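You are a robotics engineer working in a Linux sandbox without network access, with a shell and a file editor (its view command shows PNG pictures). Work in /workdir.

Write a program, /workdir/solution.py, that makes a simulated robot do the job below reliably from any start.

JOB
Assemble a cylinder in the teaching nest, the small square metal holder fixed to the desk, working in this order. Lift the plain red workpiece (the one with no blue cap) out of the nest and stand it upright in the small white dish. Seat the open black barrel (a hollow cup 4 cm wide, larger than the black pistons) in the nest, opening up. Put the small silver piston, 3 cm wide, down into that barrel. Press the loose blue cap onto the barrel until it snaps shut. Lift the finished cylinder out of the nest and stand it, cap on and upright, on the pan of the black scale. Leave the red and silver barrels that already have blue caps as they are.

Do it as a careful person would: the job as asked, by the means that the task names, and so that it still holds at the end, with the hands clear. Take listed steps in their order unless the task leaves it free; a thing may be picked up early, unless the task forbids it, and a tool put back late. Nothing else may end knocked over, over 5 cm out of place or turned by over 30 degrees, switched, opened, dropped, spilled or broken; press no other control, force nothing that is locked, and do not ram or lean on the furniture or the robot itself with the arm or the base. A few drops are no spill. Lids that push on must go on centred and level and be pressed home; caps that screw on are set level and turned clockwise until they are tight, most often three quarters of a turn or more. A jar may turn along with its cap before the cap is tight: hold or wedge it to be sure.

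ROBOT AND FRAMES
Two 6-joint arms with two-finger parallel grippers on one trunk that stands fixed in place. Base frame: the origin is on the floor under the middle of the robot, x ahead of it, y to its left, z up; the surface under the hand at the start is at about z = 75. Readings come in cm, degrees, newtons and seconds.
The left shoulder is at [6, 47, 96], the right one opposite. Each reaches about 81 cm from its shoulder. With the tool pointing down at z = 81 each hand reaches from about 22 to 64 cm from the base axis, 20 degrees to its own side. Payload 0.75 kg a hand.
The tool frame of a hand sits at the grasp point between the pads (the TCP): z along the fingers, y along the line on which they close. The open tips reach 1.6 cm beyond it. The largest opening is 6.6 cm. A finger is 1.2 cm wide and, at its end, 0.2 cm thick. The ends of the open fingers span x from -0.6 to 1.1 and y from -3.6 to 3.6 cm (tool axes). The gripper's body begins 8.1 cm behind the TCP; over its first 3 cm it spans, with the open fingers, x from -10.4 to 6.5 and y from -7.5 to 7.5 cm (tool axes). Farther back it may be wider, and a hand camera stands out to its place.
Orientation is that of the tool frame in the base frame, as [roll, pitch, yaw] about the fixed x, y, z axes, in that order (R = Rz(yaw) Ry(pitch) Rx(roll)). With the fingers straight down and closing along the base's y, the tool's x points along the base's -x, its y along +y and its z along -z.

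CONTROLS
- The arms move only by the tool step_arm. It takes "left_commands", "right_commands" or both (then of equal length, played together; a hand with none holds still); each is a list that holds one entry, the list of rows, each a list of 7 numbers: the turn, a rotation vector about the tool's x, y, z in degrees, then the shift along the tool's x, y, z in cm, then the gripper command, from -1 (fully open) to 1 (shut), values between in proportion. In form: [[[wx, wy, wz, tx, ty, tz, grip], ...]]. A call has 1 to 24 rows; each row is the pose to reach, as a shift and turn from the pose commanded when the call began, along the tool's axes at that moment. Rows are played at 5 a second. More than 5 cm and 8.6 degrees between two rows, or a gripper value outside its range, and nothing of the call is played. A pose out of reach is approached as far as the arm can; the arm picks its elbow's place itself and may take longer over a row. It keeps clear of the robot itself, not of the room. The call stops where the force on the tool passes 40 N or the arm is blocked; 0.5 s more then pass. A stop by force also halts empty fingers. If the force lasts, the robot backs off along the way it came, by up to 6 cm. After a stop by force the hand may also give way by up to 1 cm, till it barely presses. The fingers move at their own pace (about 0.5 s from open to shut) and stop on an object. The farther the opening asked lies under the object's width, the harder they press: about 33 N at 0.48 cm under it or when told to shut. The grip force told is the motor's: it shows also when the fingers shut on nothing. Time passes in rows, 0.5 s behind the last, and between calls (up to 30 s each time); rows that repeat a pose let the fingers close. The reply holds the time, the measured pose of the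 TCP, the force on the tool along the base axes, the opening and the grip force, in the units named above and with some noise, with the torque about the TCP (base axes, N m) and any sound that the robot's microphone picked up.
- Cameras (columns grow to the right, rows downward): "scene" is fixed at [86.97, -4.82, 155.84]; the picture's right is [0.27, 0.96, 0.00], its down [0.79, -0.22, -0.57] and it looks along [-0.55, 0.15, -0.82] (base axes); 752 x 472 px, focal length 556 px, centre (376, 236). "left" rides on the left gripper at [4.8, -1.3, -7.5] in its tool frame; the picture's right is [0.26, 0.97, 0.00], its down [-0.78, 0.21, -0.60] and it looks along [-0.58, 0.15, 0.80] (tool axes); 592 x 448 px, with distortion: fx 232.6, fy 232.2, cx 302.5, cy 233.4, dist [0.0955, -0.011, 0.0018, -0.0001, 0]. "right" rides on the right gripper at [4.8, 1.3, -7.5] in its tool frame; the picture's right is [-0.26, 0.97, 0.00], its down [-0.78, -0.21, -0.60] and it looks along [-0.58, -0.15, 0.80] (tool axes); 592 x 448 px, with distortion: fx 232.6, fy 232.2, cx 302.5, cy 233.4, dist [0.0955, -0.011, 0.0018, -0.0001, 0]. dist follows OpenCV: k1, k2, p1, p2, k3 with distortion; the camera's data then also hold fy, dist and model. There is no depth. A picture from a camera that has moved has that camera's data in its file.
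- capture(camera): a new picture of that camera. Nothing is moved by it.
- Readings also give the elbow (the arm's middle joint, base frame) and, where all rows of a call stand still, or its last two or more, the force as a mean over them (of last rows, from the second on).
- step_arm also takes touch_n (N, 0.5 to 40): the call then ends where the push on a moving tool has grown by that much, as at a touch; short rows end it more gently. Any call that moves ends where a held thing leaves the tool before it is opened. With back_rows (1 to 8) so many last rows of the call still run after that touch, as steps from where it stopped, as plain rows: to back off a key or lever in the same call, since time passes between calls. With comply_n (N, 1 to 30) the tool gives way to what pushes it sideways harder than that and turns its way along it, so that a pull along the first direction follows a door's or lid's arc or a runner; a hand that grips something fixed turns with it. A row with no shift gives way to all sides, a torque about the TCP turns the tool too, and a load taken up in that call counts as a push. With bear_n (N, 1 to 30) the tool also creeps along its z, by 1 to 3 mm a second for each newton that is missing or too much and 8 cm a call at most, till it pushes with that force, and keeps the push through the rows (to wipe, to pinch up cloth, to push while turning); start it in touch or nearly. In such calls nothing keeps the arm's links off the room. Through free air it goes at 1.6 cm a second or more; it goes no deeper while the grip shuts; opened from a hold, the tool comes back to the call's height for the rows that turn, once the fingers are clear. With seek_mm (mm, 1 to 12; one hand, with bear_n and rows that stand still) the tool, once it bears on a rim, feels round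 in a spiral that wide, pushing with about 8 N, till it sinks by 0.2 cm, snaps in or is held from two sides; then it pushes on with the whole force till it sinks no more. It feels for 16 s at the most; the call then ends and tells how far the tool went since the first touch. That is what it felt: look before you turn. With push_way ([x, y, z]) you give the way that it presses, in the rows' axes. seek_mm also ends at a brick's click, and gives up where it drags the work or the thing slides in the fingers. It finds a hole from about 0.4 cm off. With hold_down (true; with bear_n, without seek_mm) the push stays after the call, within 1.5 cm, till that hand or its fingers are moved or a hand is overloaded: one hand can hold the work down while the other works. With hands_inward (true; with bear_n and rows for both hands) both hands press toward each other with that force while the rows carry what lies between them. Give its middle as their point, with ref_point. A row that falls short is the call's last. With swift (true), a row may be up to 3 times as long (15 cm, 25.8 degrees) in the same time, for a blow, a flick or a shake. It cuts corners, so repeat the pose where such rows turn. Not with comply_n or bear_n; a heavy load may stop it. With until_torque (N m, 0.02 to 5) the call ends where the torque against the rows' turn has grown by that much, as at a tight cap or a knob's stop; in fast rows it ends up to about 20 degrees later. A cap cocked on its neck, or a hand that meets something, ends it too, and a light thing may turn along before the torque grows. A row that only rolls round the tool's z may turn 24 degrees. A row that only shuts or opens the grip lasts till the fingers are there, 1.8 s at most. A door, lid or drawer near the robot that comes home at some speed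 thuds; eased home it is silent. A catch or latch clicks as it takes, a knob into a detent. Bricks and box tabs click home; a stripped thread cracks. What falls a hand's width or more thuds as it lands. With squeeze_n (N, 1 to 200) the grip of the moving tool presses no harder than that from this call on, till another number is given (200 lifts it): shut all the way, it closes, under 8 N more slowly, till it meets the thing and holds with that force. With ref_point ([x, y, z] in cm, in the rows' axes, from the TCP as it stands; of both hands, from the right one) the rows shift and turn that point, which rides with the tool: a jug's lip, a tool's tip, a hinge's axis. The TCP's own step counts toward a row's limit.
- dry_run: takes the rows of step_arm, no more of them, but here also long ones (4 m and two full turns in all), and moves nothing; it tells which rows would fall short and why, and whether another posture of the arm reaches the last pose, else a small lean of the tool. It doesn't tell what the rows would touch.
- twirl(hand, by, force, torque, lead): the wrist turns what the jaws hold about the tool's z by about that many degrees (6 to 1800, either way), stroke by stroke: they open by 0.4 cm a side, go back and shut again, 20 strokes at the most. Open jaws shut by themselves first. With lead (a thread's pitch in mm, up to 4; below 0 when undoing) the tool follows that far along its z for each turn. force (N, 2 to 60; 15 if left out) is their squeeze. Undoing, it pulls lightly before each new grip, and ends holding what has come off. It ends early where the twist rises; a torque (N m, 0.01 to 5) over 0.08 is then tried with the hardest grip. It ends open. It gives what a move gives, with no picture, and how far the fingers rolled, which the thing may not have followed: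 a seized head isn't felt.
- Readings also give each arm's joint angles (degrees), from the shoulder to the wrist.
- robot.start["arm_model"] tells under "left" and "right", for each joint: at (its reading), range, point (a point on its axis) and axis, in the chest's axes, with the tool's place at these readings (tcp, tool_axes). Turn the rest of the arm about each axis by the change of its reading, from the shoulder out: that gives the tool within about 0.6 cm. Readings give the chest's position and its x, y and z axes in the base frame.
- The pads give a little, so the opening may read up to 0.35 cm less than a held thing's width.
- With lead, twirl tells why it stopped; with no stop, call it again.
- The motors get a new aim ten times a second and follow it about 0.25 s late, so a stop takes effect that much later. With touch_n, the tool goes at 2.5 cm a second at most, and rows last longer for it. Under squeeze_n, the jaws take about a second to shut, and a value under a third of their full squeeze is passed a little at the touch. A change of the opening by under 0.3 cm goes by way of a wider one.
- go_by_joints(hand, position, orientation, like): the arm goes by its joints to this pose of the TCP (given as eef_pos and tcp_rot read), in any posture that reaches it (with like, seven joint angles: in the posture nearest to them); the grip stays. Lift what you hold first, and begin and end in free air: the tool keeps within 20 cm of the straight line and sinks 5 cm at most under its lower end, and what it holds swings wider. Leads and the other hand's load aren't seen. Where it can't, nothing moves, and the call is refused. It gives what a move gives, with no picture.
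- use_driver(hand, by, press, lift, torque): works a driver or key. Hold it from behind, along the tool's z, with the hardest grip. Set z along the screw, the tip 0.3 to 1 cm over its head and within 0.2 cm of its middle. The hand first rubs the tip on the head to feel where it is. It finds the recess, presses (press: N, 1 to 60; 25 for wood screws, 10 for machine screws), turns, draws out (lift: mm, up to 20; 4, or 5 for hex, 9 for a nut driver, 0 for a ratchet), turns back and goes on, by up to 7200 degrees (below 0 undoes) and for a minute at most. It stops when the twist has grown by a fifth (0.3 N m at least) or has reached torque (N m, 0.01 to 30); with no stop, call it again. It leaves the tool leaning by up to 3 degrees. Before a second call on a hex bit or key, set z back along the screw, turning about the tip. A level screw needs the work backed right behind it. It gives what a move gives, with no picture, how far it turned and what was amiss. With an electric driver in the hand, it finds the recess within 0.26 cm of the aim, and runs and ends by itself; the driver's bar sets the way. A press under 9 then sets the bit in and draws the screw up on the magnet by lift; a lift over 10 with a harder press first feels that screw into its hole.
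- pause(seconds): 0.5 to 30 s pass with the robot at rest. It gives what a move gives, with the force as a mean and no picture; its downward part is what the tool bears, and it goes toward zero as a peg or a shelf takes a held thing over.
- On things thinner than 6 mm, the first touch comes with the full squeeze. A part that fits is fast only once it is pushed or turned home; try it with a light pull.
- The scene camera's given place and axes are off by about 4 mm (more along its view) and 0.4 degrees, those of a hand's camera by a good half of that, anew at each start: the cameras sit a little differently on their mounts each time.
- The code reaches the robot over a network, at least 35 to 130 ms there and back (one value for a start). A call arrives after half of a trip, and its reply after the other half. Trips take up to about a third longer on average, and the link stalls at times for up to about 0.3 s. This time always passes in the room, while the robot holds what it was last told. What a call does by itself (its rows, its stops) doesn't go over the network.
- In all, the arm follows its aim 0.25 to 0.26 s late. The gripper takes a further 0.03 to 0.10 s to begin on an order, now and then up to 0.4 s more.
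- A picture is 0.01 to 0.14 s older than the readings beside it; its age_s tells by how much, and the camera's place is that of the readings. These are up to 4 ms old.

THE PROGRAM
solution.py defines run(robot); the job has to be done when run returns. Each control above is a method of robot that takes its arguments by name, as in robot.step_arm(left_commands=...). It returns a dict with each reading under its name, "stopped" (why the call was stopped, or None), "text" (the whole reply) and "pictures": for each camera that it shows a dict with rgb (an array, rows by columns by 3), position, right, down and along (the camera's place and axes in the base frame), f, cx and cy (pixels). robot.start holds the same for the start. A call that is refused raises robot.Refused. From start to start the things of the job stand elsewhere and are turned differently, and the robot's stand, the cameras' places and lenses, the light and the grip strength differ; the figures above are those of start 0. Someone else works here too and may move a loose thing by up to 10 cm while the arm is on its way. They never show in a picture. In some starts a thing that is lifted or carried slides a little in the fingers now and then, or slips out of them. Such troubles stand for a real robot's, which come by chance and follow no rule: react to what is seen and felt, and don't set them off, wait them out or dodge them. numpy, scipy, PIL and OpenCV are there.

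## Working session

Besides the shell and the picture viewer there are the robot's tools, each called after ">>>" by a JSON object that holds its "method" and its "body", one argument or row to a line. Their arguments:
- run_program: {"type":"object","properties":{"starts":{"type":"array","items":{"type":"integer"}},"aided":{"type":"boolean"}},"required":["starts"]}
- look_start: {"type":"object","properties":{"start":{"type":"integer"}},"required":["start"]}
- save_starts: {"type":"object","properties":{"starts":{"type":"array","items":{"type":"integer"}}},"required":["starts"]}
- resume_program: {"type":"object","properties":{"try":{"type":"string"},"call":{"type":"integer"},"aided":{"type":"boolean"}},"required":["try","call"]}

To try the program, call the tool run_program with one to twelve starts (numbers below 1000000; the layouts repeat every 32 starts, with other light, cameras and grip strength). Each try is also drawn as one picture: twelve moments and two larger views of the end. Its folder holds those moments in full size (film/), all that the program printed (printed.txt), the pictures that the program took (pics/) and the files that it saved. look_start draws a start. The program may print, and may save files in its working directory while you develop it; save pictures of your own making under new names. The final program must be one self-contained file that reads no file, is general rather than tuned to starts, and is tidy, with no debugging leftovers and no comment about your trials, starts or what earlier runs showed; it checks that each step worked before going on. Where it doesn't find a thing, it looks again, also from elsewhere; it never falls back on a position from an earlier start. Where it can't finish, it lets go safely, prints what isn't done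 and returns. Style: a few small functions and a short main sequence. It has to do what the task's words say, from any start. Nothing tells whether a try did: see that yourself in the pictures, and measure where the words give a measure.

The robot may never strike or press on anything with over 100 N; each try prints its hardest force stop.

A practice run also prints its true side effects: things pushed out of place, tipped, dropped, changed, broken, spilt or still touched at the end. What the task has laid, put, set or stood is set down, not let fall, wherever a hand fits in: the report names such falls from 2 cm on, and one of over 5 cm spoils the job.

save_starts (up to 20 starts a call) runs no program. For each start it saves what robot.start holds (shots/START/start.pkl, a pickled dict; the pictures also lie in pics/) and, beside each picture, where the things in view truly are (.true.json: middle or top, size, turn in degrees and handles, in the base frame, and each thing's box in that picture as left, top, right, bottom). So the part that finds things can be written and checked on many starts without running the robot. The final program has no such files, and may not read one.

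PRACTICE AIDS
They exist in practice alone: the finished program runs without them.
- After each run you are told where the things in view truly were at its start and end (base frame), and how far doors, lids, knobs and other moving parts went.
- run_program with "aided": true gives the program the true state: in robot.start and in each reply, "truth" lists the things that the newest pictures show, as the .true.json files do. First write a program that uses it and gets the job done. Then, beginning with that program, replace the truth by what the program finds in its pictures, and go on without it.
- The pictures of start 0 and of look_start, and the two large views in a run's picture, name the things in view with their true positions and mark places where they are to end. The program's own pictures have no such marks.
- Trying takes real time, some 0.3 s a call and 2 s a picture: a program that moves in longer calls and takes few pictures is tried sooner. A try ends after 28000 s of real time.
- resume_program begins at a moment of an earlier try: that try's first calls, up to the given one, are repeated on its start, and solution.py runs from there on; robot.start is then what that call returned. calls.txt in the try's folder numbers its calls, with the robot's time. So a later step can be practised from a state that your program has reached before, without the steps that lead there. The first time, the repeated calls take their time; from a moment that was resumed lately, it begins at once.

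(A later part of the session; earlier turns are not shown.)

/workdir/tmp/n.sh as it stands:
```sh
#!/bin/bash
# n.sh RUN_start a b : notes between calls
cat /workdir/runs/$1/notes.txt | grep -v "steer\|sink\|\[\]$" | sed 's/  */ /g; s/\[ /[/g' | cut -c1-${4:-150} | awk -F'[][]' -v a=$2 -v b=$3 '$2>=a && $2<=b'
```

>>> {"method": "run_program", "body": {
  "starts": [76,77,78,79,80,81,82,83,96,97,98,102],
  "aided": true
}}

```text
start 76: the program ran to its end; ended at 159 s after 73 calls; force stops 0; side effects: none; picture: runs/031_start76/film.png
truly, at the start (base frame, cm): red workpiece middle [43.5, -1.5, 80.0], turned -90.0 degrees; white weighing dish top [23.1, 1.2, 75.2], turned -161.0 degrees; black cylinder barrel middle [51.0, -18.6, 76.2], turned 73.0 degrees; teaching nest on the desk top [43.5, -1.5, 78.8], turned -90.0 degrees; silver piston middle [54.7, -3.5, 76.4], turned -90.0 degrees; black cylinder barrel top [51.0, -18.6, 75.3], turned 73.0 degrees; parts scale pan top [53.8, 18.0, 76.8], turned -90.0 degrees; blue barrel cap middle [45.0, -19.0, 77.8], turned -90.0 degrees; white weighing dish middle [23.1, 1.2, 75.6], turned -161.0 degrees; blue barrel cap middle [45.0, -11.0, 77.8], turned -90.0 degrees; parts scale tare button middle [43.4, 12.5, 76.9], slid to -0.0 (shut 0.0, open 0.2); red cylinder barrel middle [45.0, -19.0, 76.2], turned -90.0 degrees; silver cylinder barrel middle [45.0, -11.0, 76.2], turned -90.0 degrees; marker pen middle [49.0, 5.0, 75.9], turned -2.0 degrees; parts scale middle [52.0, 18.0, 75.9], turned -90.0 degrees; grey workpiece pallet middle [49.5, -35.0, 75.6], turned -90.0 degrees
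truly, at the end (base frame, cm): red workpiece middle [22.9, 0.7, 76.6], turned -46.0 degrees; white weighing dish top [23.1, 1.2, 75.2], turned -161.0 degrees; black cylinder barrel middle [51.0, -18.6, 76.2], turned 73.0 degrees; teaching nest on the desk top [43.5, -1.5, 78.8], turned -90.0 degrees; silver piston middle [54.7, -3.5, 76.4], turned -90.0 degrees; black cylinder barrel top [51.0, -18.6, 75.3], turned 73.0 degrees; parts scale pan top [53.8, 18.0, 76.8], turned -90.0 degrees; blue barrel cap middle [45.0, -19.0, 77.8], turned -90.0 degrees; grey workpiece pallet middle [49.5, -35.0, 75.6], turned -90.0 degrees; red cylinder barrel middle [45.0, -19.0, 76.2], turned -90.0 degrees; parts scale tare button middle [43.4, 12.5, 76.9], slid to -0.0 (shut 0.0, open 0.2); blue barrel cap middle [45.0, -11.0, 77.8], turned -90.0 degrees; parts scale middle [52.0, 18.0, 75.9], turned -90.0 degrees; silver cylinder barrel middle [45.0, -11.0, 76.2], turned -90.0 degrees; cross screwdriver middle [43.5, -59.0, 76.5], turned -87.0 degrees; feed key middle [63.9, -33.0, 78.4], slid to -0.0 (shut 0.0, open 0.2)
truly, parts that move: parts scale tare button slides from 0 (shut) to 2 (open) mm: -0 at the start, -0 to -0 on the way, -0 at the end; feed key slides from 0 (shut) to 2 (open) mm: -0 at the start, -0 to -0 on the way, -0 at the end
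dropping red workpiece
Setback: the red workpiece is not in the fingers
Setback: the red workpiece is not at [25.4  1.3 75.4]
The cylinder is assembled and stands on the scale.

start 77: the program ran to its end; ended at 905 s after 278 calls; force stops 0; side effects: none; picture: runs/031_start77/film.png
truly, at the start (base frame, cm): red workpiece middle [48.5, -1.5, 80.0], turned -90.0 degrees; white weighing dish top [28.5, 2.6, 75.2], turned -29.0 degrees; black cylinder barrel middle [56.2, -18.0, 76.2], turned 8.0 degrees; teaching nest on the desk top [48.5, -1.5, 78.8], turned -90.0 degrees; silver piston middle [59.7, -3.5, 76.4], turned -90.0 degrees; black cylinder barrel top [56.2, -18.0, 75.3], turned 8.0 degrees; parts scale pan top [58.8, 18.0, 76.8], turned -90.0 degrees; white weighing dish middle [28.5, 2.6, 75.6], turned -29.0 degrees; parts scale tare button middle [48.4, 12.5, 76.9], slid to -0.0 (shut 0.0, open 0.2); blue barrel cap middle [50.0, -19.0, 77.8], turned -90.0 degrees; marker pen middle [54.0, 5.0, 75.9], turned -2.0 degrees; red cylinder barrel middle [50.0, -19.0, 76.2], turned -90.0 degrees; blue barrel cap middle [50.0, -11.0, 77.8], turned -90.0 degrees; silver cylinder barrel middle [50.0, -11.0, 76.2], turned -90.0 degrees; parts scale middle [57.0, 18.0, 75.9], turned -90.0 degrees; grey workpiece pallet middle [54.5, -35.0, 75.6], turned -90.0 degrees
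truly, at the end (base frame, cm): red workpiece middle [28.1, 2.9, 76.6], turned -104.0 degrees; white weighing dish top [28.5, 2.6, 75.2], turned -29.0 degrees; black cylinder barrel middle [48.4, -1.0, 80.0], turned 24.0 degrees; teaching nest on the desk top [48.5, -1.5, 78.8], turned -90.0 degrees; silver piston middle [51.9, 0.3, 76.3], turned -76.0 degrees; black cylinder barrel top [48.4, -1.0, 79.1], turned 24.0 degrees; parts scale pan top [58.8, 18.0, 76.8], turned -90.0 degrees; blue barrel cap middle [50.0, -19.0, 77.8], turned -90.0 degrees; grey workpiece pallet middle [54.5, -35.0, 75.6], turned -90.0 degrees; red cylinder barrel middle [50.0, -19.0, 76.2], turned -90.0 degrees; parts scale tare button middle [48.4, 12.5, 76.9], slid to -0.0 (shut 0.0, open 0.2); blue barrel cap middle [50.0, -11.0, 77.8], turned -90.0 degrees; parts scale middle [57.0, 18.0, 75.9], turned -90.0 degrees; cross screwdriver middle [48.5, -59.0, 76.5], turned -87.0 degrees; silver cylinder barrel middle [50.0, -11.0, 76.2], turned -90.0 degrees; white weighing dish middle [28.5, 2.6, 75.6], turned -29.0 degrees
truly, parts that move: parts scale tare button slides from 0 (shut) to 2 (open) mm: -0 at the start, -0 to -0 on the way, -0 at the end; feed key slides from 0 (shut) to 2 (open) mm: -0 at the start, -0 to -0 on the way, -0 at the end; swing key slides from 0 (shut) to 2 (open) mm: -0 at the start, -0 to -0 on the way, -0 at the end; test key slides from 0 (shut) to 2 (open) mm: -0 at the start, -0 to -0 on the way, -0 at the end
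dropping silver piston
Setback: the silver piston is not in the fingers
Setback: the piston is not in the barrel
Setback: the silver piston is not at [52.5 -0.  75.2]
Setback: the piston is not in the barrel
Setback: the silver piston is not to be seen
Setback: the piston is not in the barrel
Setback: the silver piston is not at [52.5 -0.  75.2]
Setback: the piston is not in the barrel
Setback: the silver piston is not to be seen
Setback: the piston is not in the barrel
Setback: the silver piston is not at [52.4 -1.4 74.1]
Setback: the piston is not in the barrel
Not done: put the piston into the barrel

start 78: the program ran to its end; ended at 108 s after 65 calls; force stops 0; side effects: none; picture: runs/031_start78/film.png
truly, at the start (base frame, cm): red workpiece middle [53.5, -6.5, 80.0], turned -90.0 degrees; white weighing dish top [38.8, 0.7, 75.2], turned -31.0 degrees; black cylinder barrel middle [61.9, -21.0, 76.2], turned 92.0 degrees; teaching nest on the desk top [53.5, -6.5, 78.8], turned -90.0 degrees; silver piston middle [64.7, -8.5, 76.4], turned -90.0 degrees; black cylinder barrel top [61.9, -21.0, 75.3], turned 92.0 degrees; parts scale pan top [63.8, 13.0, 76.8], turned -90.0 degrees; blue barrel cap middle [55.0, -24.0, 77.8], turned -90.0 degrees; red cylinder barrel middle [55.0, -24.0, 76.2], turned -90.0 degrees; white weighing dish middle [38.8, 0.7, 75.6], turned -31.0 degrees; grey workpiece pallet middle [59.5, -40.0, 75.6], turned -90.0 degrees; blue barrel cap middle [55.0, -16.0, 77.8], turned -90.0 degrees; silver cylinder barrel middle [55.0, -16.0, 76.2], turned -90.0 degrees; parts scale tare button middle [53.4, 7.5, 76.9], slid to -0.0 (shut 0.0, open 0.2); blue barrel cap middle [70.0, -24.0, 75.5], turned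 -90.0 degrees; feed key middle [73.9, -38.0, 78.4], slid to -0.0 (shut 0.0, open 0.2)
truly, at the end (base frame, cm): red workpiece middle [39.3, 1.1, 76.6], turned -74.0 degrees; white weighing dish top [39.0, 0.9, 75.2], turned -31.0 degrees; black cylinder barrel middle [61.9, -21.0, 76.2], turned 92.0 degrees; teaching nest on the desk top [53.5, -6.5, 78.8], turned -90.0 degrees; silver piston middle [64.7, -8.5, 76.4], turned -90.0 degrees; black cylinder barrel top [61.9, -21.0, 75.3], turned 92.0 degrees; parts scale pan top [63.8, 13.0, 76.8], turned -90.0 degrees; blue barrel cap middle [55.0, -24.0, 77.8], turned -90.0 degrees; red cylinder barrel middle [55.0, -24.0, 76.2], turned -90.0 degrees; blue barrel cap middle [55.0, -16.0, 77.8], turned -90.0 degrees; grey workpiece pallet middle [59.5, -40.0, 75.6], turned -90.0 degrees; silver cylinder barrel middle [55.0, -16.0, 76.2], turned -90.0 degrees; parts scale tare button middle [53.4, 7.5, 76.9], slid to -0.0 (shut 0.0, open 0.2); white weighing dish middle [39.0, 0.9, 75.6], turned -31.0 degrees; cross screwdriver middle [53.5, -64.0, 76.5], turned -87.0 degrees; parts scale middle [62.0, 13.0, 75.9], turned -90.0 degrees
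truly, parts that move: parts scale tare button slides from 0 (shut) to 2 (open) mm: -0 at the start, -0 to -0 on the way, -0 at the end; feed key slides from 0 (shut) to 2 (open) mm: -0 at the start, -0 to -0 on the way, -0 at the end; swing key slides from 0 (shut) to 2 (open) mm: -0 at the start, -0 to -0 on the way, -0 at the end; test key slides from 0 (shut) to 2 (open) mm: -0 at the start, -0 to -0 on the way, -0 at the end
dropping red workpiece
Setback: the red workpiece is not in the fingers
Setback: the red workpiece is not at [38.3  0.4 75.4]
The cylinder is assembled and stands on the scale.

start 79: the program ran to its end; ended at 388 s after 212 calls; force stops 0; side effects: marker was pushed out of place; picture: runs/031_start79/film.png
truly, at the start (base frame, cm): red workpiece middle [43.5, -1.5, 80.0], turned -90.0 degrees; white weighing dish top [32.3, 17.1, 75.2], turned 138.0 degrees; black cylinder barrel middle [52.2, -18.4, 76.2], turned 161.0 degrees; teaching nest on the desk top [43.5, -1.5, 78.8], turned -90.0 degrees; silver piston middle [54.7, -3.5, 76.4], turned -90.0 degrees; black cylinder barrel top [52.2, -18.4, 75.3], turned 161.0 degrees; parts scale pan top [53.8, 18.0, 76.8], turned -90.0 degrees; parts scale tare button middle [43.4, 12.5, 76.9], slid to -0.0 (shut 0.0, open 0.2); white weighing dish middle [32.3, 17.1, 75.6], turned 138.0 degrees; parts scale middle [52.0, 18.0, 75.9], turned -90.0 degrees; marker pen middle [49.0, 5.0, 75.9], turned -2.0 degrees; blue barrel cap middle [45.0, -19.0, 77.8], turned -90.0 degrees; blue barrel cap middle [45.0, -11.0, 77.8], turned -90.0 degrees; red cylinder barrel middle [45.0, -19.0, 76.2], turned -90.0 degrees; silver cylinder barrel middle [45.0, -11.0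, 76.2], turned -90.0 degrees; black piston middle [59.3, -3.5, 76.4], turned -90.0 degrees
truly, at the end (base frame, cm): red workpiece middle [32.2, 16.7, 76.6], turned -40.0 degrees; white weighing dish top [32.3, 17.0, 75.2], turned 138.0 degrees; black cylinder barrel middle [52.2, 17.6, 78.0], turned -153.0 degrees; teaching nest on the desk top [43.5, -1.5, 78.8], turned -90.0 degrees; black cylinder barrel top [52.2, 17.6, 77.1], turned -153.0 degrees; parts scale pan top [53.8, 18.0, 76.8], turned -90.0 degrees; grey workpiece pallet middle [49.5, -35.0, 75.6], turned -90.0 degrees; blue barrel cap middle [45.0, -19.0, 77.8], turned -90.0 degrees; white weighing dish middle [32.3, 17.0, 75.6], turned 138.0 degrees; red cylinder barrel middle [45.0, -19.0, 76.2], turned -90.0 degrees; blue barrel cap middle [52.2, 17.6, 79.6], turned -20.0 degrees; parts scale tare button middle [43.4, 12.5, 76.9], slid to -0.0 (shut 0.0, open 0.2); parts scale middle [52.0, 18.0, 75.9], turned -90.0 degrees; blue barrel cap middle [45.0, -11.0, 77.8], turned -90.0 degrees; silver cylinder barrel middle [45.0, -11.0, 76.2], turned -90.0 degrees; cross screwdriver middle [43.5, -59.0, 76.5], turned -87.0 degrees
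truly, parts that move: parts scale tare button slides from 0 (shut) to 2 (open) mm: -0 at the start, -0 to -0 on the way, -0 at the end; feed key slides from 0 (shut) to 2 (open) mm: -0 at the start, -0 to -0 on the way, -0 at the end; swing key slides from 0 (shut) to 2 (open) mm: -0 at the start, -0 to -0 on the way, -0 at the end; test key slides from 0 (shut) to 2 (open) mm: -0 at the start, -0 to -0 on the way, -0 at the end
dropping finished cylinder
Setback: the finished cylinder is not in the fingers
Setback: the finished cylinder is not at [52.2 17.7 77. ]
The cylinder is assembled and stands on the scale.

start 80: the program ran to its end; ended at 307 s after 119 calls; force stops 0; side effects: none; picture: runs/031_start80/film.png
truly, at the start (base frame, cm): red workpiece middle [48.5, -6.5, 80.0], turned -90.0 degrees; white weighing dish top [34.6, 16.2, 75.2], turned -52.0 degrees; black cylinder barrel middle [72.1, -25.7, 76.2], turned 73.0 degrees; teaching nest on the desk top [48.5, -6.5, 78.8], turned -90.0 degrees; silver piston middle [59.7, -8.5, 76.4], turned -90.0 degrees; black cylinder barrel top [72.1, -25.7, 75.3], turned 73.0 degrees; parts scale pan top [58.8, 13.0, 76.8], turned -90.0 degrees; blue barrel cap middle [50.0, -24.0, 77.8], turned -90.0 degrees; blue barrel cap middle [50.0, -16.0, 77.8], turned -90.0 degrees; white weighing dish middle [34.6, 16.2, 75.6], turned -52.0 degrees; red cylinder barrel middle [50.0, -24.0, 76.2], turned -90.0 degrees; silver cylinder barrel middle [50.0, -16.0, 76.2], turned -90.0 degrees; parts scale tare button middle [48.4, 7.5, 76.9], slid to -0.0 (shut 0.0, open 0.2); parts scale middle [57.0, 13.0, 75.9], turned -90.0 degrees; marker pen middle [54.0, 0.0, 75.9], turned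 -2.0 degrees; grey workpiece pallet middle [54.5, -40.0, 75.6], turned -90.0 degrees
truly, at the end (base frame, cm): red workpiece middle [35.0, 15.9, 76.6], turned 37.0 degrees; white weighing dish top [34.7, 16.2, 75.2], turned -51.0 degrees; black cylinder barrel middle [72.1, -25.7, 76.2], turned 73.0 degrees; teaching nest on the desk top [48.5, -6.5, 78.8], turned -90.0 degrees; silver piston middle [59.7, -8.5, 76.4], turned -90.0 degrees; black cylinder barrel top [72.1, -25.7, 75.3], turned 73.0 degrees; parts scale pan top [58.8, 13.0, 76.8], turned -90.0 degrees; blue barrel cap middle [50.0, -24.0, 77.8], turned -90.0 degrees; white weighing dish middle [34.7, 16.2, 75.6], turned -51.0 degrees; red cylinder barrel middle [50.0, -24.0, 76.2], turned -90.0 degrees; grey workpiece pallet middle [54.5, -40.0, 75.6], turned -90.0 degrees; blue barrel cap middle [50.0, -16.0, 77.8], turned -90.0 degrees; silver cylinder barrel middle [50.0, -16.0, 76.2], turned -90.0 degrees; parts scale tare button middle [48.4, 7.5, 76.9], slid to -0.0 (shut 0.0, open 0.2); parts scale middle [57.0, 13.0, 75.9], turned -90.0 degrees; blue barrel cap middle [65.0, -24.0, 75.5], turned -90.0 degrees
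truly, parts that move: parts scale tare button slides from 0 (shut) to 2 (open) mm: -0 at the start, -0 to -0 on the way, -0 at the end
dropping red workpiece
Setback: the red workpiece is not in the fingers
Setback: the red workpiece is not at [34.4 16.4 75.4]
Setback: the red workpiece had toppled
Setback: the red workpiece is not at [34.4 16.4 75.4]
The cylinder is assembled and stands on the scale.

start 81: the program crashed; ended at 77 s after 41 calls; force stops 1, the hardest at 40 N; side effects: none; picture: runs/031_start81/film.png
truly, at the start (base frame, cm): red workpiece middle [48.5, -1.5, 80.0], turned -90.0 degrees; white weighing dish top [26.2, 11.9, 75.2], turned 77.0 degrees; black cylinder barrel middle [70.4, -24.9, 76.2], turned -101.0 degrees; teaching nest on the desk top [48.5, -1.5, 78.8], turned -90.0 degrees; silver piston middle [59.7, -3.5, 76.4], turned -90.0 degrees; black cylinder barrel top [70.4, -24.9, 75.3], turned -101.0 degrees; parts scale pan top [58.8, 18.0, 76.8], turned -90.0 degrees; white weighing dish middle [26.2, 11.9, 75.6], turned 77.0 degrees; parts scale tare button middle [48.4, 12.5, 76.9], slid to -0.0 (shut 0.0, open 0.2); marker pen middle [54.0, 5.0, 75.9], turned -2.0 degrees; blue barrel cap middle [50.0, -19.0, 77.8], turned -90.0 degrees; blue barrel cap middle [50.0, -11.0, 77.8], turned -90.0 degrees; parts scale middle [57.0, 18.0, 75.9], turned -90.0 degrees; silver cylinder barrel middle [50.0, -11.0, 76.2], turned -90.0 degrees; red cylinder barrel middle [50.0, -19.0, 76.2], turned -90.0 degrees; yellow piston tray middle [62.0, -6.0, 75.8], turned -90.0 degrees
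truly, at the end (base frame, cm): red workpiece middle [26.3, 12.2, 76.6], turned -66.0 degrees; white weighing dish top [26.2, 12.0, 75.2], turned 77.0 degrees; black cylinder barrel middle [70.4, -24.9, 76.2], turned -101.0 degrees; teaching nest on the desk top [48.5, -1.5, 78.8], turned -90.0 degrees; silver piston middle [59.7, -3.5, 76.4], turned -90.0 degrees; black cylinder barrel top [70.4, -24.9, 75.3], turned -101.0 degrees; parts scale pan top [58.8, 18.0, 76.8], turned -90.0 degrees; white weighing dish middle [26.2, 12.0, 75.6], turned 77.0 degrees; parts scale tare button middle [48.4, 12.5, 76.9], slid to -0.0 (shut 0.0, open 0.2); blue barrel cap middle [50.0, -11.0, 77.8], turned -90.0 degrees; silver cylinder barrel middle [50.0, -11.0, 76.2], turned -90.0 degrees; marker pen middle [54.0, 5.0, 75.9], turned -2.0 degrees; blue barrel cap middle [50.0, -19.0, 77.8], turned -90.0 degrees; red cylinder barrel middle [50.0, -19.0, 76.2], turned -90.0 degrees; parts scale middle [57.0, 18.0, 75.9], turned -90.0 degrees; yellow piston tray middle [62.0, -6.0, 75.8], turned -90.0 degrees
truly, parts that move: parts scale tare button slides from 0 (shut) to 2 (open) mm: -0 at the start, -0 to -0 on the way, -0 at the end
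dropping finished cylinder
Traceback (most recent call last):
  File "solution.py", line 1304, in run
    try: main(Spy(robot))
         ~~~~^^^^^^^^^^^^
  File "solution.py", line 1339, in main
    _run(robot)
    ~~~~^^^^^^^
  File "solution.py", line 1251, in run
    if not job.put(*step):
           ~~~~~~~^^^^^^^
  File "solution.py", line 1230, in put
    before = next(self.views())
  File "solution.py", line 1330, in views
    for v in _views(self):
             ~~~~~~^^^^^^
  File "solution.py", line 1106, in views
    hand.park(stance)
    ~~~~~~~~~^^^^^^^^
  File "solution.py", line 965, in park
    self.travel(self.stances[stance])
    ~~~~~~~~~~~^^^^^^^^^^^^^^^^^^^^^^
  File "solution.py", line 254, in travel
    self.move(*[high(self.forward(q)[0]) for q in path], pose, pace=2.5)
    ~~~~~~~~~^^^^^^^^^^^^^^^^^^^^^^^^^^^^^^^^^^^^^^^^^^^^^^^^^^^^^^^^^^^
  File "solution.py", line 217, in move
    self.play([*rows[:-1], *(rows[-1] - share * (path[-1] - path[-2]) for share in (0.45, 0.13, 0, 0))])
    ~~~~~~~~~^^^^^^^^^^^^^^^^^^^^^^^^^^^^^^^^^^^^^^^^^^^^^^^^^^^^^^^^^^^^^^^^^^^^^^^^^^^^^^^^^^^^^^^^^^^
  File "solution.py", line 203, in play
    raise Trouble(f"the {self.name} arm was stopped: {reply['stopped']}")
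<run_path>.Trouble: the right arm was stopped: stopped in row 13 (right hand): the force on the tool passed its limit at 40 N (the readings are from after the stop) (hand on the other arm); the commanded pose is now the measured one

start 82: the program ran to its end; ended at 531 s after 257 calls; force stops 0; side effects: none; picture: runs/031_start82/film.png
truly, at the start (base frame, cm): red workpiece middle [48.5, -1.5, 80.0], turned -90.0 degrees; white weighing dish top [35.5, 19.2, 75.2], turned 11.0 degrees; black cylinder barrel middle [56.2, -16.7, 76.2], turned -25.0 degrees; teaching nest on the desk top [48.5, -1.5, 78.8], turned -90.0 degrees; silver piston middle [59.7, -3.5, 76.4], turned -90.0 degrees; black cylinder barrel top [56.2, -16.7, 75.3], turned -25.0 degrees; parts scale pan top [58.8, 18.0, 76.8], turned -90.0 degrees; blue barrel cap middle [50.0, -19.0, 77.8], turned -90.0 degrees; blue barrel cap middle [50.0, -11.0, 77.8], turned -90.0 degrees; red cylinder barrel middle [50.0, -19.0, 76.2], turned -90.0 degrees; silver cylinder barrel middle [50.0, -11.0, 76.2], turned -90.0 degrees; white weighing dish middle [35.5, 19.2, 75.6], turned 11.0 degrees; parts scale tare button middle [48.4, 12.5, 76.9], slid to -0.0 (shut 0.0, open 0.2); yellow piston tray middle [62.0, -6.0, 75.8], turned -90.0 degrees; grey workpiece pallet middle [54.5, -35.0, 75.6], turned -90.0 degrees; marker pen middle [54.0, 5.0, 75.9], turned -2.0 degrees
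truly, at the end (base frame, cm): red workpiece middle [36.0, 19.2, 76.6], turned -129.0 degrees; white weighing dish top [35.5, 19.1, 75.2], turned 11.0 degrees; black cylinder barrel middle [48.5, -1.0, 80.0], turned 2.0 degrees; teaching nest on the desk top [48.5, -1.5, 78.8], turned -90.0 degrees; silver piston middle [48.5, -1.0, 80.2], turned -110.0 degrees; black cylinder barrel top [48.5, -1.0, 79.1], turned 2.0 degrees; parts scale pan top [58.8, 18.0, 76.8], turned -90.0 degrees; white weighing dish middle [35.5, 19.1, 75.6], turned 11.0 degrees; blue barrel cap middle [50.0, -19.0, 77.8], turned -90.0 degrees; grey workpiece pallet middle [54.5, -35.0, 75.6], turned -90.0 degrees; red cylinder barrel middle [50.0, -19.0, 76.2], turned -90.0 degrees; parts scale tare button middle [48.4, 12.5, 76.9], slid to -0.0 (shut 0.0, open 0.2); blue barrel cap middle [50.0, -11.0, 77.8], turned -90.0 degrees; cross screwdriver middle [48.5, -59.0, 76.5], turned -87.0 degrees; silver cylinder barrel middle [50.0, -11.0, 76.2], turned -90.0 degrees; parts scale middle [57.0, 18.0, 75.9], turned -90.0 degrees
truly, parts that move: parts scale tare button slides from 0 (shut) to 2 (open) mm: -0 at the start, -0 to -0 on the way, -0 at the end; feed key slides from 0 (shut) to 2 (open) mm: -0 at the start, -0 to -0 on the way, -0 at the end
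dropping loose blue cap
Setback: the loose blue cap is not in the fingers
Setback: the finished cylinder is not at [48.4 -1.5 78.8]
Setback: the loose blue cap had toppled
Setback: the finished cylinder is not at [48.4 -1.5 78.8]
The cylinder is assembled and stands on the scale.

start 83: the program ran to its end; ended at 695 s after 195 calls; force stops 0; side effects: none; picture: runs/031_start83/film.png
truly, at the start (base frame, cm): red workpiece middle [42.9, 4.0, 80.0], turned -164.0 degrees; white weighing dish top [27.3, 15.0, 75.2], turned -43.0 degrees; black cylinder barrel middle [53.7, -15.1, 76.2], turned 65.0 degrees; teaching nest on the desk top [43.5, 3.5, 78.8], turned -90.0 degrees; silver piston middle [54.7, 1.5, 76.4], turned -90.0 degrees; black cylinder barrel top [53.7, -15.1, 75.3], turned 65.0 degrees; parts scale pan top [53.8, 23.0, 76.8], turned -90.0 degrees; blue barrel cap middle [45.0, -6.0, 77.8], turned -90.0 degrees; blue barrel cap middle [45.0, -14.0, 77.8], turned -90.0 degrees; silver cylinder barrel middle [45.0, -6.0, 76.2], turned -90.0 degrees; red cylinder barrel middle [45.0, -14.0, 76.2], turned -90.0 degrees; white weighing dish middle [27.3, 15.0, 75.6], turned -43.0 degrees; parts scale tare button middle [43.4, 17.5, 76.9], slid to -0.0 (shut 0.0, open 0.2); marker pen middle [49.0, 10.0, 75.9], turned -2.0 degrees; yellow piston tray middle [57.0, -1.0, 75.8], turned -90.0 degrees; black piston middle [59.3, -3.5, 76.4], turned -90.0 degrees
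truly, at the end (base frame, cm): red workpiece middle [29.5, 3.0, 76.2], turned -15.0 degrees; white weighing dish top [27.3, 15.0, 75.2], turned -43.0 degrees; black cylinder barrel middle [53.7, -15.1, 76.2], turned 65.0 degrees; teaching nest on the desk top [43.5, 3.5, 78.8], turned -90.0 degrees; silver piston middle [54.7, 1.5, 76.4], turned -90.0 degrees; black cylinder barrel top [53.7, -15.1, 75.3], turned 65.0 degrees; parts scale pan top [53.8, 23.0, 76.8], turned -90.0 degrees; grey workpiece pallet middle [49.5, -30.0, 75.6], turned -90.0 degrees; parts scale tare button middle [43.4, 17.5, 76.9], slid to -0.0 (shut 0.0, open 0.2); parts scale middle [52.0, 23.0, 75.9], turned -90.0 degrees; cross screwdriver middle [43.5, -54.0, 76.5], turned -87.0 degrees; blue barrel cap middle [45.0, -14.0, 77.8], turned -90.0 degrees; white weighing dish middle [27.3, 15.0, 75.6], turned -43.0 degrees; red cylinder barrel middle [45.0, -14.0, 76.2], turned -90.0 degrees; swing key middle [63.9, -32.5, 78.4], slid to -0.0 (shut 0.0, open 0.2); test key middle [63.9, -37.0, 78.4], slid to -0.0 (shut 0.0, open 0.2)
truly, parts that move: parts scale tare button slides from 0 (shut) to 2 (open) mm: -0 at the start, -0 to -0 on the way, -0 at the end; swing key slides from 0 (shut) to 2 (open) mm: -0 at the start, -0 to -0 on the way, -0 at the end; test key slides from 0 (shut) to 2 (open) mm: -0 at the start, -0 to -0 on the way, -0 at the end
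dropping black barrel
Setback: the left arm was stopped: stopped in row 11 (left hand): the held thing left the tool; the commanded pose is now the measured one
Setback: the red workpiece is not at [27.5 15.  75.4]
Setback: the red workpiece is not at [36.9  6.5 76.4]
Setback: the red workpiece is not at [27.5 15.  75.4]
Setback: the red workpiece had toppled
Setback: the red workpiece is not at [27.5 15.  75.4]
Setback: the red workpiece had toppled
Setback: the red workpiece is not at [27.5 15.  75.4]
Setback: the red workpiece had toppled
Setback: the red workpiece is not at [27.5 15.  75.4]
Setback: the red workpiece had toppled
Setback: the red workpiece is not at [27.5 15.  75.4]
Not done: stand the red workpiece in the dish; seat the barrel in the nest

start 96: the program ran to its end; ended at 993 s after 345 calls; force stops 0; side effects: black barrel tipped; marker was pushed out of place; picture: runs/031_start96/film.png
truly, at the start (base frame, cm): red workpiece middle [48.5, 3.5, 80.0], turned -90.0 degrees; white weighing dish top [38.7, 11.0, 75.2], turned -53.0 degrees; black cylinder barrel middle [59.0, -11.1, 76.2], turned -79.0 degrees; teaching nest on the desk top [48.5, 3.5, 78.8], turned -90.0 degrees; silver piston middle [59.7, 1.5, 76.4], turned -90.0 degrees; black cylinder barrel top [59.0, -11.1, 75.3], turned -79.0 degrees; parts scale pan top [58.8, 23.0, 76.8], turned -90.0 degrees; white weighing dish middle [38.7, 11.0, 75.6], turned -53.0 degrees; parts scale tare button middle [48.4, 17.5, 76.9], slid to -0.0 (shut 0.0, open 0.2); blue barrel cap middle [50.0, -14.0, 77.8], turned -90.0 degrees; blue barrel cap middle [50.0, -6.0, 77.8], turned -90.0 degrees; red cylinder barrel middle [50.0, -14.0, 76.2], turned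 -90.0 degrees; marker pen middle [54.0, 10.0, 75.9], turned -2.0 degrees; silver cylinder barrel middle [50.0, -6.0, 76.2], turned -90.0 degrees; parts scale middle [57.0, 23.0, 75.9], turned -90.0 degrees; grey workpiece pallet middle [54.5, -30.0, 75.6], turned -90.0 degrees
truly, at the end (base frame, cm): red workpiece middle [39.0, 10.8, 76.6], turned -123.0 degrees; white weighing dish top [38.8, 10.9, 75.2], turned -53.0 degrees; black cylinder barrel middle [33.5, -24.9, 77.0], turned -90.0 degrees; teaching nest on the desk top [48.5, 3.5, 78.8], turned -90.0 degrees; black cylinder barrel top [32.6, -24.9, 77.0], turned -90.0 degrees; parts scale pan top [58.8, 23.0, 76.8], turned -90.0 degrees; parts scale tare button middle [48.4, 17.5, 76.9], slid to -0.0 (shut 0.0, open 0.2); grey workpiece pallet middle [54.5, -30.0, 75.6], turned -90.0 degrees; cross screwdriver middle [48.5, -54.0, 76.5], turned -87.0 degrees; blue barrel cap middle [50.0, -14.0, 77.8], turned -90.0 degrees; white weighing dish middle [38.8, 10.9, 75.6], turned -53.0 degrees; parts scale middle [57.0, 23.0, 75.9], turned -90.0 degrees; red cylinder barrel middle [50.0, -14.0, 76.2], turned -90.0 degrees; marker pen middle [54.1, 13.8, 75.8], turned 0.0 degrees; blue barrel cap middle [50.0, -6.0, 77.8], turned -90.0 degrees; silver cylinder barrel middle [50.0, -6.0, 76.2], turned -90.0 degrees
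truly, parts that move: parts scale tare button slides from 0 (shut) to 2 (open) mm: -0 at the start, -0 to -0 on the way, -0 at the end; feed key slides from 0 (shut) to 2 (open) mm: -0 at the start, -0 to -0 on the way, -0 at the end; swing key slides from 0 (shut) to 2 (open) mm: -0 at the start, -0 to -0 on the way, -0 at the end; test key slides from 0 (shut) to 2 (open) mm: -0 at the start, -0 to -0 on the way, -0 at the end
dropping finished cylinder
Setback: the cap had to be pressed on again
Setback: the finished cylinder is not in the fingers
Setback: the finished cylinder is not at [57.2 23.1 77. ]
Setback: the finished cylinder had toppled
Setback: the finished cylinder is not at [57.2 23.1 77. ]
Setback: the finished cylinder is not at [34.2 -9.2 75.9]
Setback: the finished cylinder is not at [57.2 23.1 77. ]
Setback: the finished cylinder is not at [33.8 -8.1 76.7]
Setback: the finished cylinder is not at [57.2 23.1 77. ]
Setback: the finished cylinder had toppled
Setback: the finished cylinder is not at [57.2 23.1 77. ]
Not done: stand the cylinder on the scale

start 97: the program ran to its end; ended at 113 s after 65 calls; force stops 0; side effects: none; picture: runs/031_start97/film.png
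truly, at the start (base frame, cm): red workpiece middle [48.5, -6.5, 80.0], turned -90.0 degrees; white weighing dish top [38.4, 1.1, 75.2], turned 78.0 degrees; black cylinder barrel middle [56.9, -24.9, 76.2], turned 62.0 degrees; teaching nest on the desk top [48.5, -6.5, 78.8], turned -90.0 degrees; silver piston middle [59.7, -8.5, 76.4], turned -90.0 degrees; black cylinder barrel top [56.9, -24.9, 75.3], turned 62.0 degrees; parts scale pan top [58.8, 13.0, 76.8], turned -90.0 degrees; blue barrel cap middle [50.0, -24.0, 77.8], turned -90.0 degrees; red cylinder barrel middle [50.0, -24.0, 76.2], turned -90.0 degrees; white weighing dish middle [38.4, 1.1, 75.6], turned 78.0 degrees; blue barrel cap middle [50.0, -16.0, 77.8], turned -90.0 degrees; parts scale tare button middle [48.4, 7.5, 76.9], slid to -0.0 (shut 0.0, open 0.2); silver cylinder barrel middle [50.0, -16.0, 76.2], turned -90.0 degrees; grey workpiece pallet middle [54.5, -40.0, 75.6], turned -90.0 degrees; marker pen middle [54.0, 0.0, 75.9], turned -2.0 degrees; parts scale middle [57.0, 13.0, 75.9], turned -90.0 degrees
truly, at the end (base frame, cm): red workpiece middle [38.7, 1.7, 76.6], turned -77.0 degrees; white weighing dish top [38.7, 1.4, 75.2], turned 78.0 degrees; black cylinder barrel middle [56.9, -24.9, 76.2], turned 62.0 degrees; teaching nest on the desk top [48.5, -6.5, 78.8], turned -90.0 degrees; silver piston middle [59.7, -8.5, 76.4], turned -90.0 degrees; black cylinder barrel top [56.9, -24.9, 75.3], turned 62.0 degrees; parts scale pan top [58.8, 13.0, 76.8], turned -90.0 degrees; blue barrel cap middle [50.0, -24.0, 77.8], turned -90.0 degrees; red cylinder barrel middle [50.0, -24.0, 76.2], turned -90.0 degrees; blue barrel cap middle [50.0, -16.0, 77.8], turned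 -90.0 degrees; grey workpiece pallet middle [54.5, -40.0, 75.6], turned -90.0 degrees; silver cylinder barrel middle [50.0, -16.0, 76.2], turned -90.0 degrees; parts scale tare button middle [48.4, 7.5, 76.9], slid to -0.0 (shut 0.0, open 0.2); parts scale middle [57.0, 13.0, 75.9], turned -90.0 degrees; blue barrel cap middle [65.0, -24.0, 75.5], turned -90.0 degrees; cross screwdriver middle [48.5, -64.0, 76.5], turned -87.0 degrees
truly, parts that move: parts scale tare button slides from 0 (shut) to 2 (open) mm: -0 at the start, -0 to -0 on the way, -0 at the end; feed key slides from 0 (shut) to 2 (open) mm: -0 at the start, -0 to -0 on the way, -0 at the end
dropping red workpiece
Setback: the red workpiece is not in the fingers
Setback: the red workpiece is not at [38.3  0.  75.4]
The cylinder is assembled and stands on the scale.

start 98: the program ran to its end; ended at 913 s after 198 calls; force stops 0; side effects: none; picture: runs/031_start98/film.png
truly, at the start (base frame, cm): red workpiece middle [47.5, -6.3, 80.0], turned 172.0 degrees; white weighing dish top [29.4, 10.7, 75.2], turned 60.0 degrees; black cylinder barrel middle [56.8, -23.7, 76.2], turned -90.0 degrees; teaching nest on the desk top [48.5, -6.5, 78.8], turned -90.0 degrees; silver piston middle [59.7, -8.5, 76.4], turned -90.0 degrees; black cylinder barrel top [56.8, -23.7, 75.3], turned -90.0 degrees; parts scale pan top [58.8, 13.0, 76.8], turned -90.0 degrees; blue barrel cap middle [50.0, -24.0, 77.8], turned -90.0 degrees; red cylinder barrel middle [50.0, -24.0, 76.2], turned -90.0 degrees; blue barrel cap middle [50.0, -16.0, 77.8], turned -90.0 degrees; white weighing dish middle [29.4, 10.7, 75.6], turned 60.0 degrees; silver cylinder barrel middle [50.0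, -16.0, 76.2], turned -90.0 degrees; grey workpiece pallet middle [54.5, -40.0, 75.6], turned -90.0 degrees; parts scale tare button middle [48.4, 7.5, 76.9], slid to -0.0 (shut 0.0, open 0.2); blue barrel cap middle [65.0, -24.0, 75.5], turned -90.0 degrees; feed key middle [68.9, -38.0, 78.4], slid to -0.0 (shut 0.0, open 0.2)
truly, at the end (base frame, cm): red workpiece middle [29.5, 11.1, 76.6], turned -165.0 degrees; white weighing dish top [29.5, 10.9, 75.2], turned 60.0 degrees; black cylinder barrel middle [56.8, -23.7, 76.2], turned -90.0 degrees; teaching nest on the desk top [48.5, -6.5, 78.8], turned -90.0 degrees; silver piston middle [59.7, -8.5, 76.4], turned -90.0 degrees; black cylinder barrel top [56.8, -23.7, 75.3], turned -90.0 degrees; parts scale pan top [58.8, 13.0, 76.8], turned -90.0 degrees; blue barrel cap middle [50.0, -24.0, 77.8], turned -90.0 degrees; red cylinder barrel middle [50.0, -24.0, 76.2], turned -90.0 degrees; grey workpiece pallet middle [54.5, -40.0, 75.6], turned -90.0 degrees; blue barrel cap middle [50.0, -16.0, 77.8], turned -90.0 degrees; silver cylinder barrel middle [50.0, -16.0, 76.2], turned -90.0 degrees; white weighing dish middle [29.5, 10.9, 75.6], turned 60.0 degrees; parts scale tare button middle [48.4, 7.5, 76.9], slid to -0.0 (shut 0.0, open 0.2); parts scale middle [57.0, 13.0, 75.9], turned -90.0 degrees; cross screwdriver middle [48.5, -64.0, 76.5], turned -87.0 degrees
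truly, parts that move: parts scale tare button slides from 0 (shut) to 2 (open) mm: -0 at the start, -0 to -0 on the way, -0 at the end; feed key slides from 0 (shut) to 2 (open) mm: -0 at the start, -0 to -0 on the way, -0 at the end
dropping silver piston
Setback: the black barrel is not at [ 56.2 -23.8  75.2]
Setback: the black barrel is not at [45.5 13.  78.9]
Setback: the black barrel is not to be seen
Setback: the fingers have not closed on the black barrel
Setback: the fingers have not closed on the black barrel
Setback: the black barrel is not at [43.1 11.6 78. ]
Not done: seat the barrel in the nest; put the piston into the barrel

start 102: the program ran to its end; ended at 788 s after 420 calls; force stops 0; side effects: marker was pushed out of place; picture: runs/031_start102/film.png
truly, at the start (base frame, cm): red workpiece middle [53.1, -6.2, 80.0], turned 115.0 degrees; white weighing dish top [45.3, -6.7, 75.2], turned -111.0 degrees; black cylinder barrel middle [63.8, -23.0, 76.2], turned -134.0 degrees; teaching nest on the desk top [53.5, -6.5, 78.8], turned -90.0 degrees; silver piston middle [64.7, -8.5, 76.4], turned -90.0 degrees; black cylinder barrel top [63.8, -23.0, 75.3], turned -134.0 degrees; parts scale pan top [63.8, 13.0, 76.8], turned -90.0 degrees; parts scale tare button middle [53.4, 7.5, 76.9], slid to -0.0 (shut 0.0, open 0.2); white weighing dish middle [45.3, -6.7, 75.6], turned -111.0 degrees; marker pen middle [59.0, 0.0, 75.9], turned -2.0 degrees; parts scale middle [62.0, 13.0, 75.9], turned -90.0 degrees; blue barrel cap middle [55.0, -16.0, 77.8], turned -90.0 degrees; blue barrel cap middle [55.0, -24.0, 77.8], turned -90.0 degrees; silver cylinder barrel middle [55.0, -16.0, 76.2], turned -90.0 degrees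; red cylinder barrel middle [55.0, -24.0, 76.2], turned -90.0 degrees
truly, at the end (base frame, cm): red workpiece middle [45.7, -6.5, 76.6], turned 118.0 degrees; white weighing dish top [45.4, -6.6, 75.2], turned -111.0 degrees; black cylinder barrel middle [63.3, 12.0, 78.0], turned -94.0 degrees; teaching nest on the desk top [53.5, -6.5, 78.8], turned -90.0 degrees; black cylinder barrel top [63.3, 12.0, 77.1], turned -94.0 degrees; parts scale pan top [63.8, 13.0, 76.8], turned -90.0 degrees; blue barrel cap middle [55.0, -24.0, 77.8], turned -90.0 degrees; red cylinder barrel middle [55.0, -24.0, 76.2], turned -90.0 degrees; blue barrel cap middle [55.0, -16.0, 77.8], turned -90.0 degrees; grey workpiece pallet middle [59.5, -40.0, 75.6], turned -90.0 degrees; silver cylinder barrel middle [55.0, -16.0, 76.2], turned -90.0 degrees; white weighing dish middle [45.4, -6.6, 75.6], turned -111.0 degrees; parts scale tare button middle [53.4, 7.5, 76.9], slid to -0.0 (shut 0.0, open 0.2); blue barrel cap middle [63.3, 12.0, 79.6], turned -27.0 degrees; parts scale middle [62.0, 13.0, 75.9], turned -90.0 degrees; cross screwdriver middle [53.5, -64.0, 76.5], turned -87.0 degrees
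truly, parts that move: parts scale tare button slides from 0 (shut) to 2 (open) mm: -0 at the start, -0 to -0 on the way, -0 at the end; feed key slides from 0 (shut) to 2 (open) mm: -0 at the start, -0 to -0 on the way, -0 at the end
dropping finished cylinder
Setback: the black barrel is not at [53.5 -6.4 78.8]
Setback: the piston is not in the barrel
Setback: the black barrel is not at [53.5 -6.4 78.8]
Setback: the piston is not in the barrel
Setback: the black barrel is not at [53.5 -6.4 78.8]
Setback: the piston is not in the barrel
Setback: the black barrel is not at [53.5 -6.4 78.8]
Setback: the piston is not in the barrel
Setback: the finished cylinder is not in the fingers
Setback: the finished cylinder is not at [62.6 12.3 77. ]
The cylinder is assembled and stands on the scale.
```

```bash
cd /workdir; tmp/n.sh 031_start98 38 135 170 | grep -v VIEW; echo; tmp/n.sh 031_start102 76 200 150 | grep -v "VIEW\|held\|calib\|follow silver" | head -50
```

```text
[38] right measure red workpiece [29.84 10.97 75.83] [-0.07 0.14] 0.86
[38] inspect red workpiece [0.24 0.44 0.17]
[39] base white dish 0.96 [0.09 0.23 0.13]
[46] sight black barrel [(0.67, 0.67, [56.2, -23.8, 75.2])]
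[46] plan black barrel right [(0.3, 16, [24.0, 43.0, 81.0, 5.0, 40.0, -4.0]), (0.3, 16, [44.0, 42.0, 73.0, 4.0, 48.0, -3.0])]
[50] right measure black barrel [56.25 -23.75 75.2 ] [0. 0.] 0
[53] right measure black barrel [56.25 -23.75 75.2 ] [0. 0.] 0
[53] TROUBLE the black barrel is not at [56.2 -23.8 75.2]
[59] plan black barrel left [(0.0, 4, [45.0, 36.0, 88.0, 0.0, 52.0, -0.0])]
[62] left calibrate [-0. 0.3 0.25] 0.97
[62] stray black barrel [40.5 12.75 76.3 ] [43.81 10.41 78.24] 56.65 0.54
[62] righting black barrel left 3.16 endwise False residual 16.51 spot [30. -12.5 77. ] [45.68 45.11 71.08 -5.14 62.8 43.8 ]
[64] left measure black barrel [45.53 12.98 78.88] [50.03 -4.17] 0.73
[66] left follow black barrel [45.45 13. 78.88] [50.31 -2.82] 0.3 skew [0. 0. 0.]
[67] left measure black barrel [46.01 12.62 77.25] [50.76 -4.44] 0.74
[67] TROUBLE the black barrel is not at [45.5 13. 78.9]
[72] plan black barrel left [(0.0, 4, [45.0, 34.0, 92.0, 0.0, 50.0, -0.0])]
[75] stray black barrel [39.5 13.75 76.3 ] [36.08 10.4 75.35] 2.27 0.05
[75] plan black barrel left [(0.3, 16, [55.0, 45.0, 72.0, 0.0, 47.0, -0.0])]
[77] stray black barrel [39.25 -0.25 76.3 ] [35.92 -3.42 75.88] 6.09 0.02
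[77] plan black barrel left [(1.0, 4, [18.0, 21.0, 116.0, 0.0, 39.0, -0.0])]
[80] stray black barrel [42.25 35.5 76.3 ] [45.51 35.18 78.41] 93.29 0.31
[82] plan black barrel left [(0.4, 4, [44.0, 26.0, 107.0, 2.0, 43.0, -17.0])]
[84] stray black barrel [35.75 17.75 76.3 ] [32.08 13.68 75.08] 103.87 0.43
[84] plan black barrel left [(0.0, 4, [52.0, 35.0, 90.0, 0.0, 51.0, -0.0])]
[86] stray black barrel [35.25 9.25 76.3 ] [33.77 11.6 75.87] 83.4 0.16
[86] plan black barrel left [(0.0, 4, [53.0, 22.0, 114.0, 0.0, 40.0, -0.0])]
[88] stray black barrel [29.5 16.25 76.3 ] [30.11 13.71 75.66] 93.33 0.44
[90] sight black barrel [(0.21, 0.21, [54.0, -19.1, 75.2])]
[111] TROUBLE the black barrel is not to be seen
[116] plan black barrel left [(0.9, 4, [46.0, 34.0, 91.0, -4.0, 51.0, 48.0])]
[119] stray black barrel [39.5 14. 76.3] [35.99 10.78 76.69] 3.8 0.03
[119] plan black barrel right [(0.3, 16, [53.0, 45.0, 74.0, 5.0, 45.0, -3.0])]
[123] stray black barrel [39.25 -0.25 76.3 ] [35.93 -3.61 75.99] 0.69 0.02
[123] plan black barrel left [(2.2, 4, [29.0, 28.0, 103.0, 0.0, 45.0, -0.0])]
[127] stray black barrel [43.75 26.25 76.3 ] [45.37 27.39 76.6 ] 86.6 0.7
[127] righting black barrel left 23.76 endwise True residual 90.0 spot [33.5 -12.5 77. ] [26.61 28.76 107.32 -1.05 33.69 23.54]
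[129] left measure black barrel [47.89 26.24 75.96] [-4.51 -56.69] 0.71
[131] left follow black barrel [47.87 26.22 76.27] [-3.96 -56.26] 0.31 skew [0. 0. 0.]
[132] left measure black barrel [48.66 25.92 75.31] [-4.6 -57. ] 0.7
[134] left follow black barrel [48.6 25.76 75.33] [-4.8 -56.91] 0.75 skew [0. 0. 0.]

[78] set down [0.29 0.1 0.06]
[83] right measure black barrel [53.4 -6.48 78.41] [0.79 0.62] 0.76
[83] inspect black barrel [0.42 0.22 0.01]
[86] sight silver piston [(0.63, 0.63, [64.3, -8.9, 75.2]), (0.22, 0.22, [52.2, 14.3, 75.2]), (0.2, 0.2, [52.3, 11.0, 75.2]), (0.15, 0.15, [52.2, 12.8
[86] plan silver piston right [(11.7, 46, [30.0, 60.0, 56.0, 30.0, 24.0, -41.0]), (1.8, 22, [41.0, 50.0, 55.0, -1.0, 55.0, 1.0])]
[89] right measure silver piston [64.4 -7.61 75.04] [-0.48 -2.13] 0.72
[97] grasp [-0.01 0.04 -0.06]
[103] right measure black barrel [52.61 -7.88 80.11] [-2.08 1.46] 0.35
[105] right measure black barrel [53.56 -6.96 77.54] [-2.72 0.28] 0.38
[105] TROUBLE the black barrel is not at [53.5 -6.4 78.8]
[116] set down [0.15 0.15 0.05]
[122] right measure black barrel [53.45 -6.76 78.4 ] [0.24 1.62] 0.76
[122] inspect black barrel [-0.02 -0.13 -0.37]
[123] piston light 0.05
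[123] TROUBLE the piston is not in the barrel
[127] sight silver piston [(0.67, 0.67, [64.5, -8.8, 75.2]), (0.2, 0.2, [52.3, 14.5, 75.2]), (0.2, 0.2, [52.3, 11.0, 75.2])]
[127] plan silver piston right [(11.9, 46, [30.0, 61.0, 56.0, 30.0, 24.0, -41.0]), (1.8, 22, [41.0, 50.0, 56.0, -2.0, 54.0, 1.0])]
[130] right measure silver piston [64.52 -7.47 74.98] [-0.08 -1.87] 0.75
[138] grasp [0.09 -0.08 0.02]
[144] right measure black barrel [53.01 -7.5 79.42] [-6.05 0.39] 0.4
[146] right measure black barrel [53.33 -6.89 77.71] [-0.18 -1.26] 0.35
[146] TROUBLE the black barrel is not at [53.5 -6.4 78.8]
[156] set down [0.1 0.18 0.05]
[162] right measure black barrel [53.45 -6.69 78.44] [0.49 1.34] 0.75
[162] inspect black barrel [0.01 -0.11 -0.33]
[163] piston light 0.03
[163] TROUBLE the piston is not in the barrel
[167] sight silver piston [(0.66, 0.66, [64.7, -8.7, 75.2]), (0.2, 0.2, [52.3, 14.5, 75.2]), (0.2, 0.2, [52.3, 11.0, 75.2])]
[167] plan silver piston right [(12.0, 46, [30.0, 61.0, 54.0, 29.0, 24.0, -39.0]), (1.8, 22, [41.0, 50.0, 56.0, -2.0, 55.0, 2.0])]
[170] right measure silver piston [64.77 -7.38 74.97] [-0.44 -1.7 ] 0.74
[177] grasp [-0.06 0.11 -0.06]
[183] right measure black barrel [52.73 -7.52 79.47] [0.95 0.78] 0.33
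[185] right measure black barrel [53.46 -6.86 77.55] [-2.26 -0.48] 0.38
[185] TROUBLE the black barrel is not at [53.5 -6.4 78.8]
[196] set down [0.14 0.04 0.02]
```

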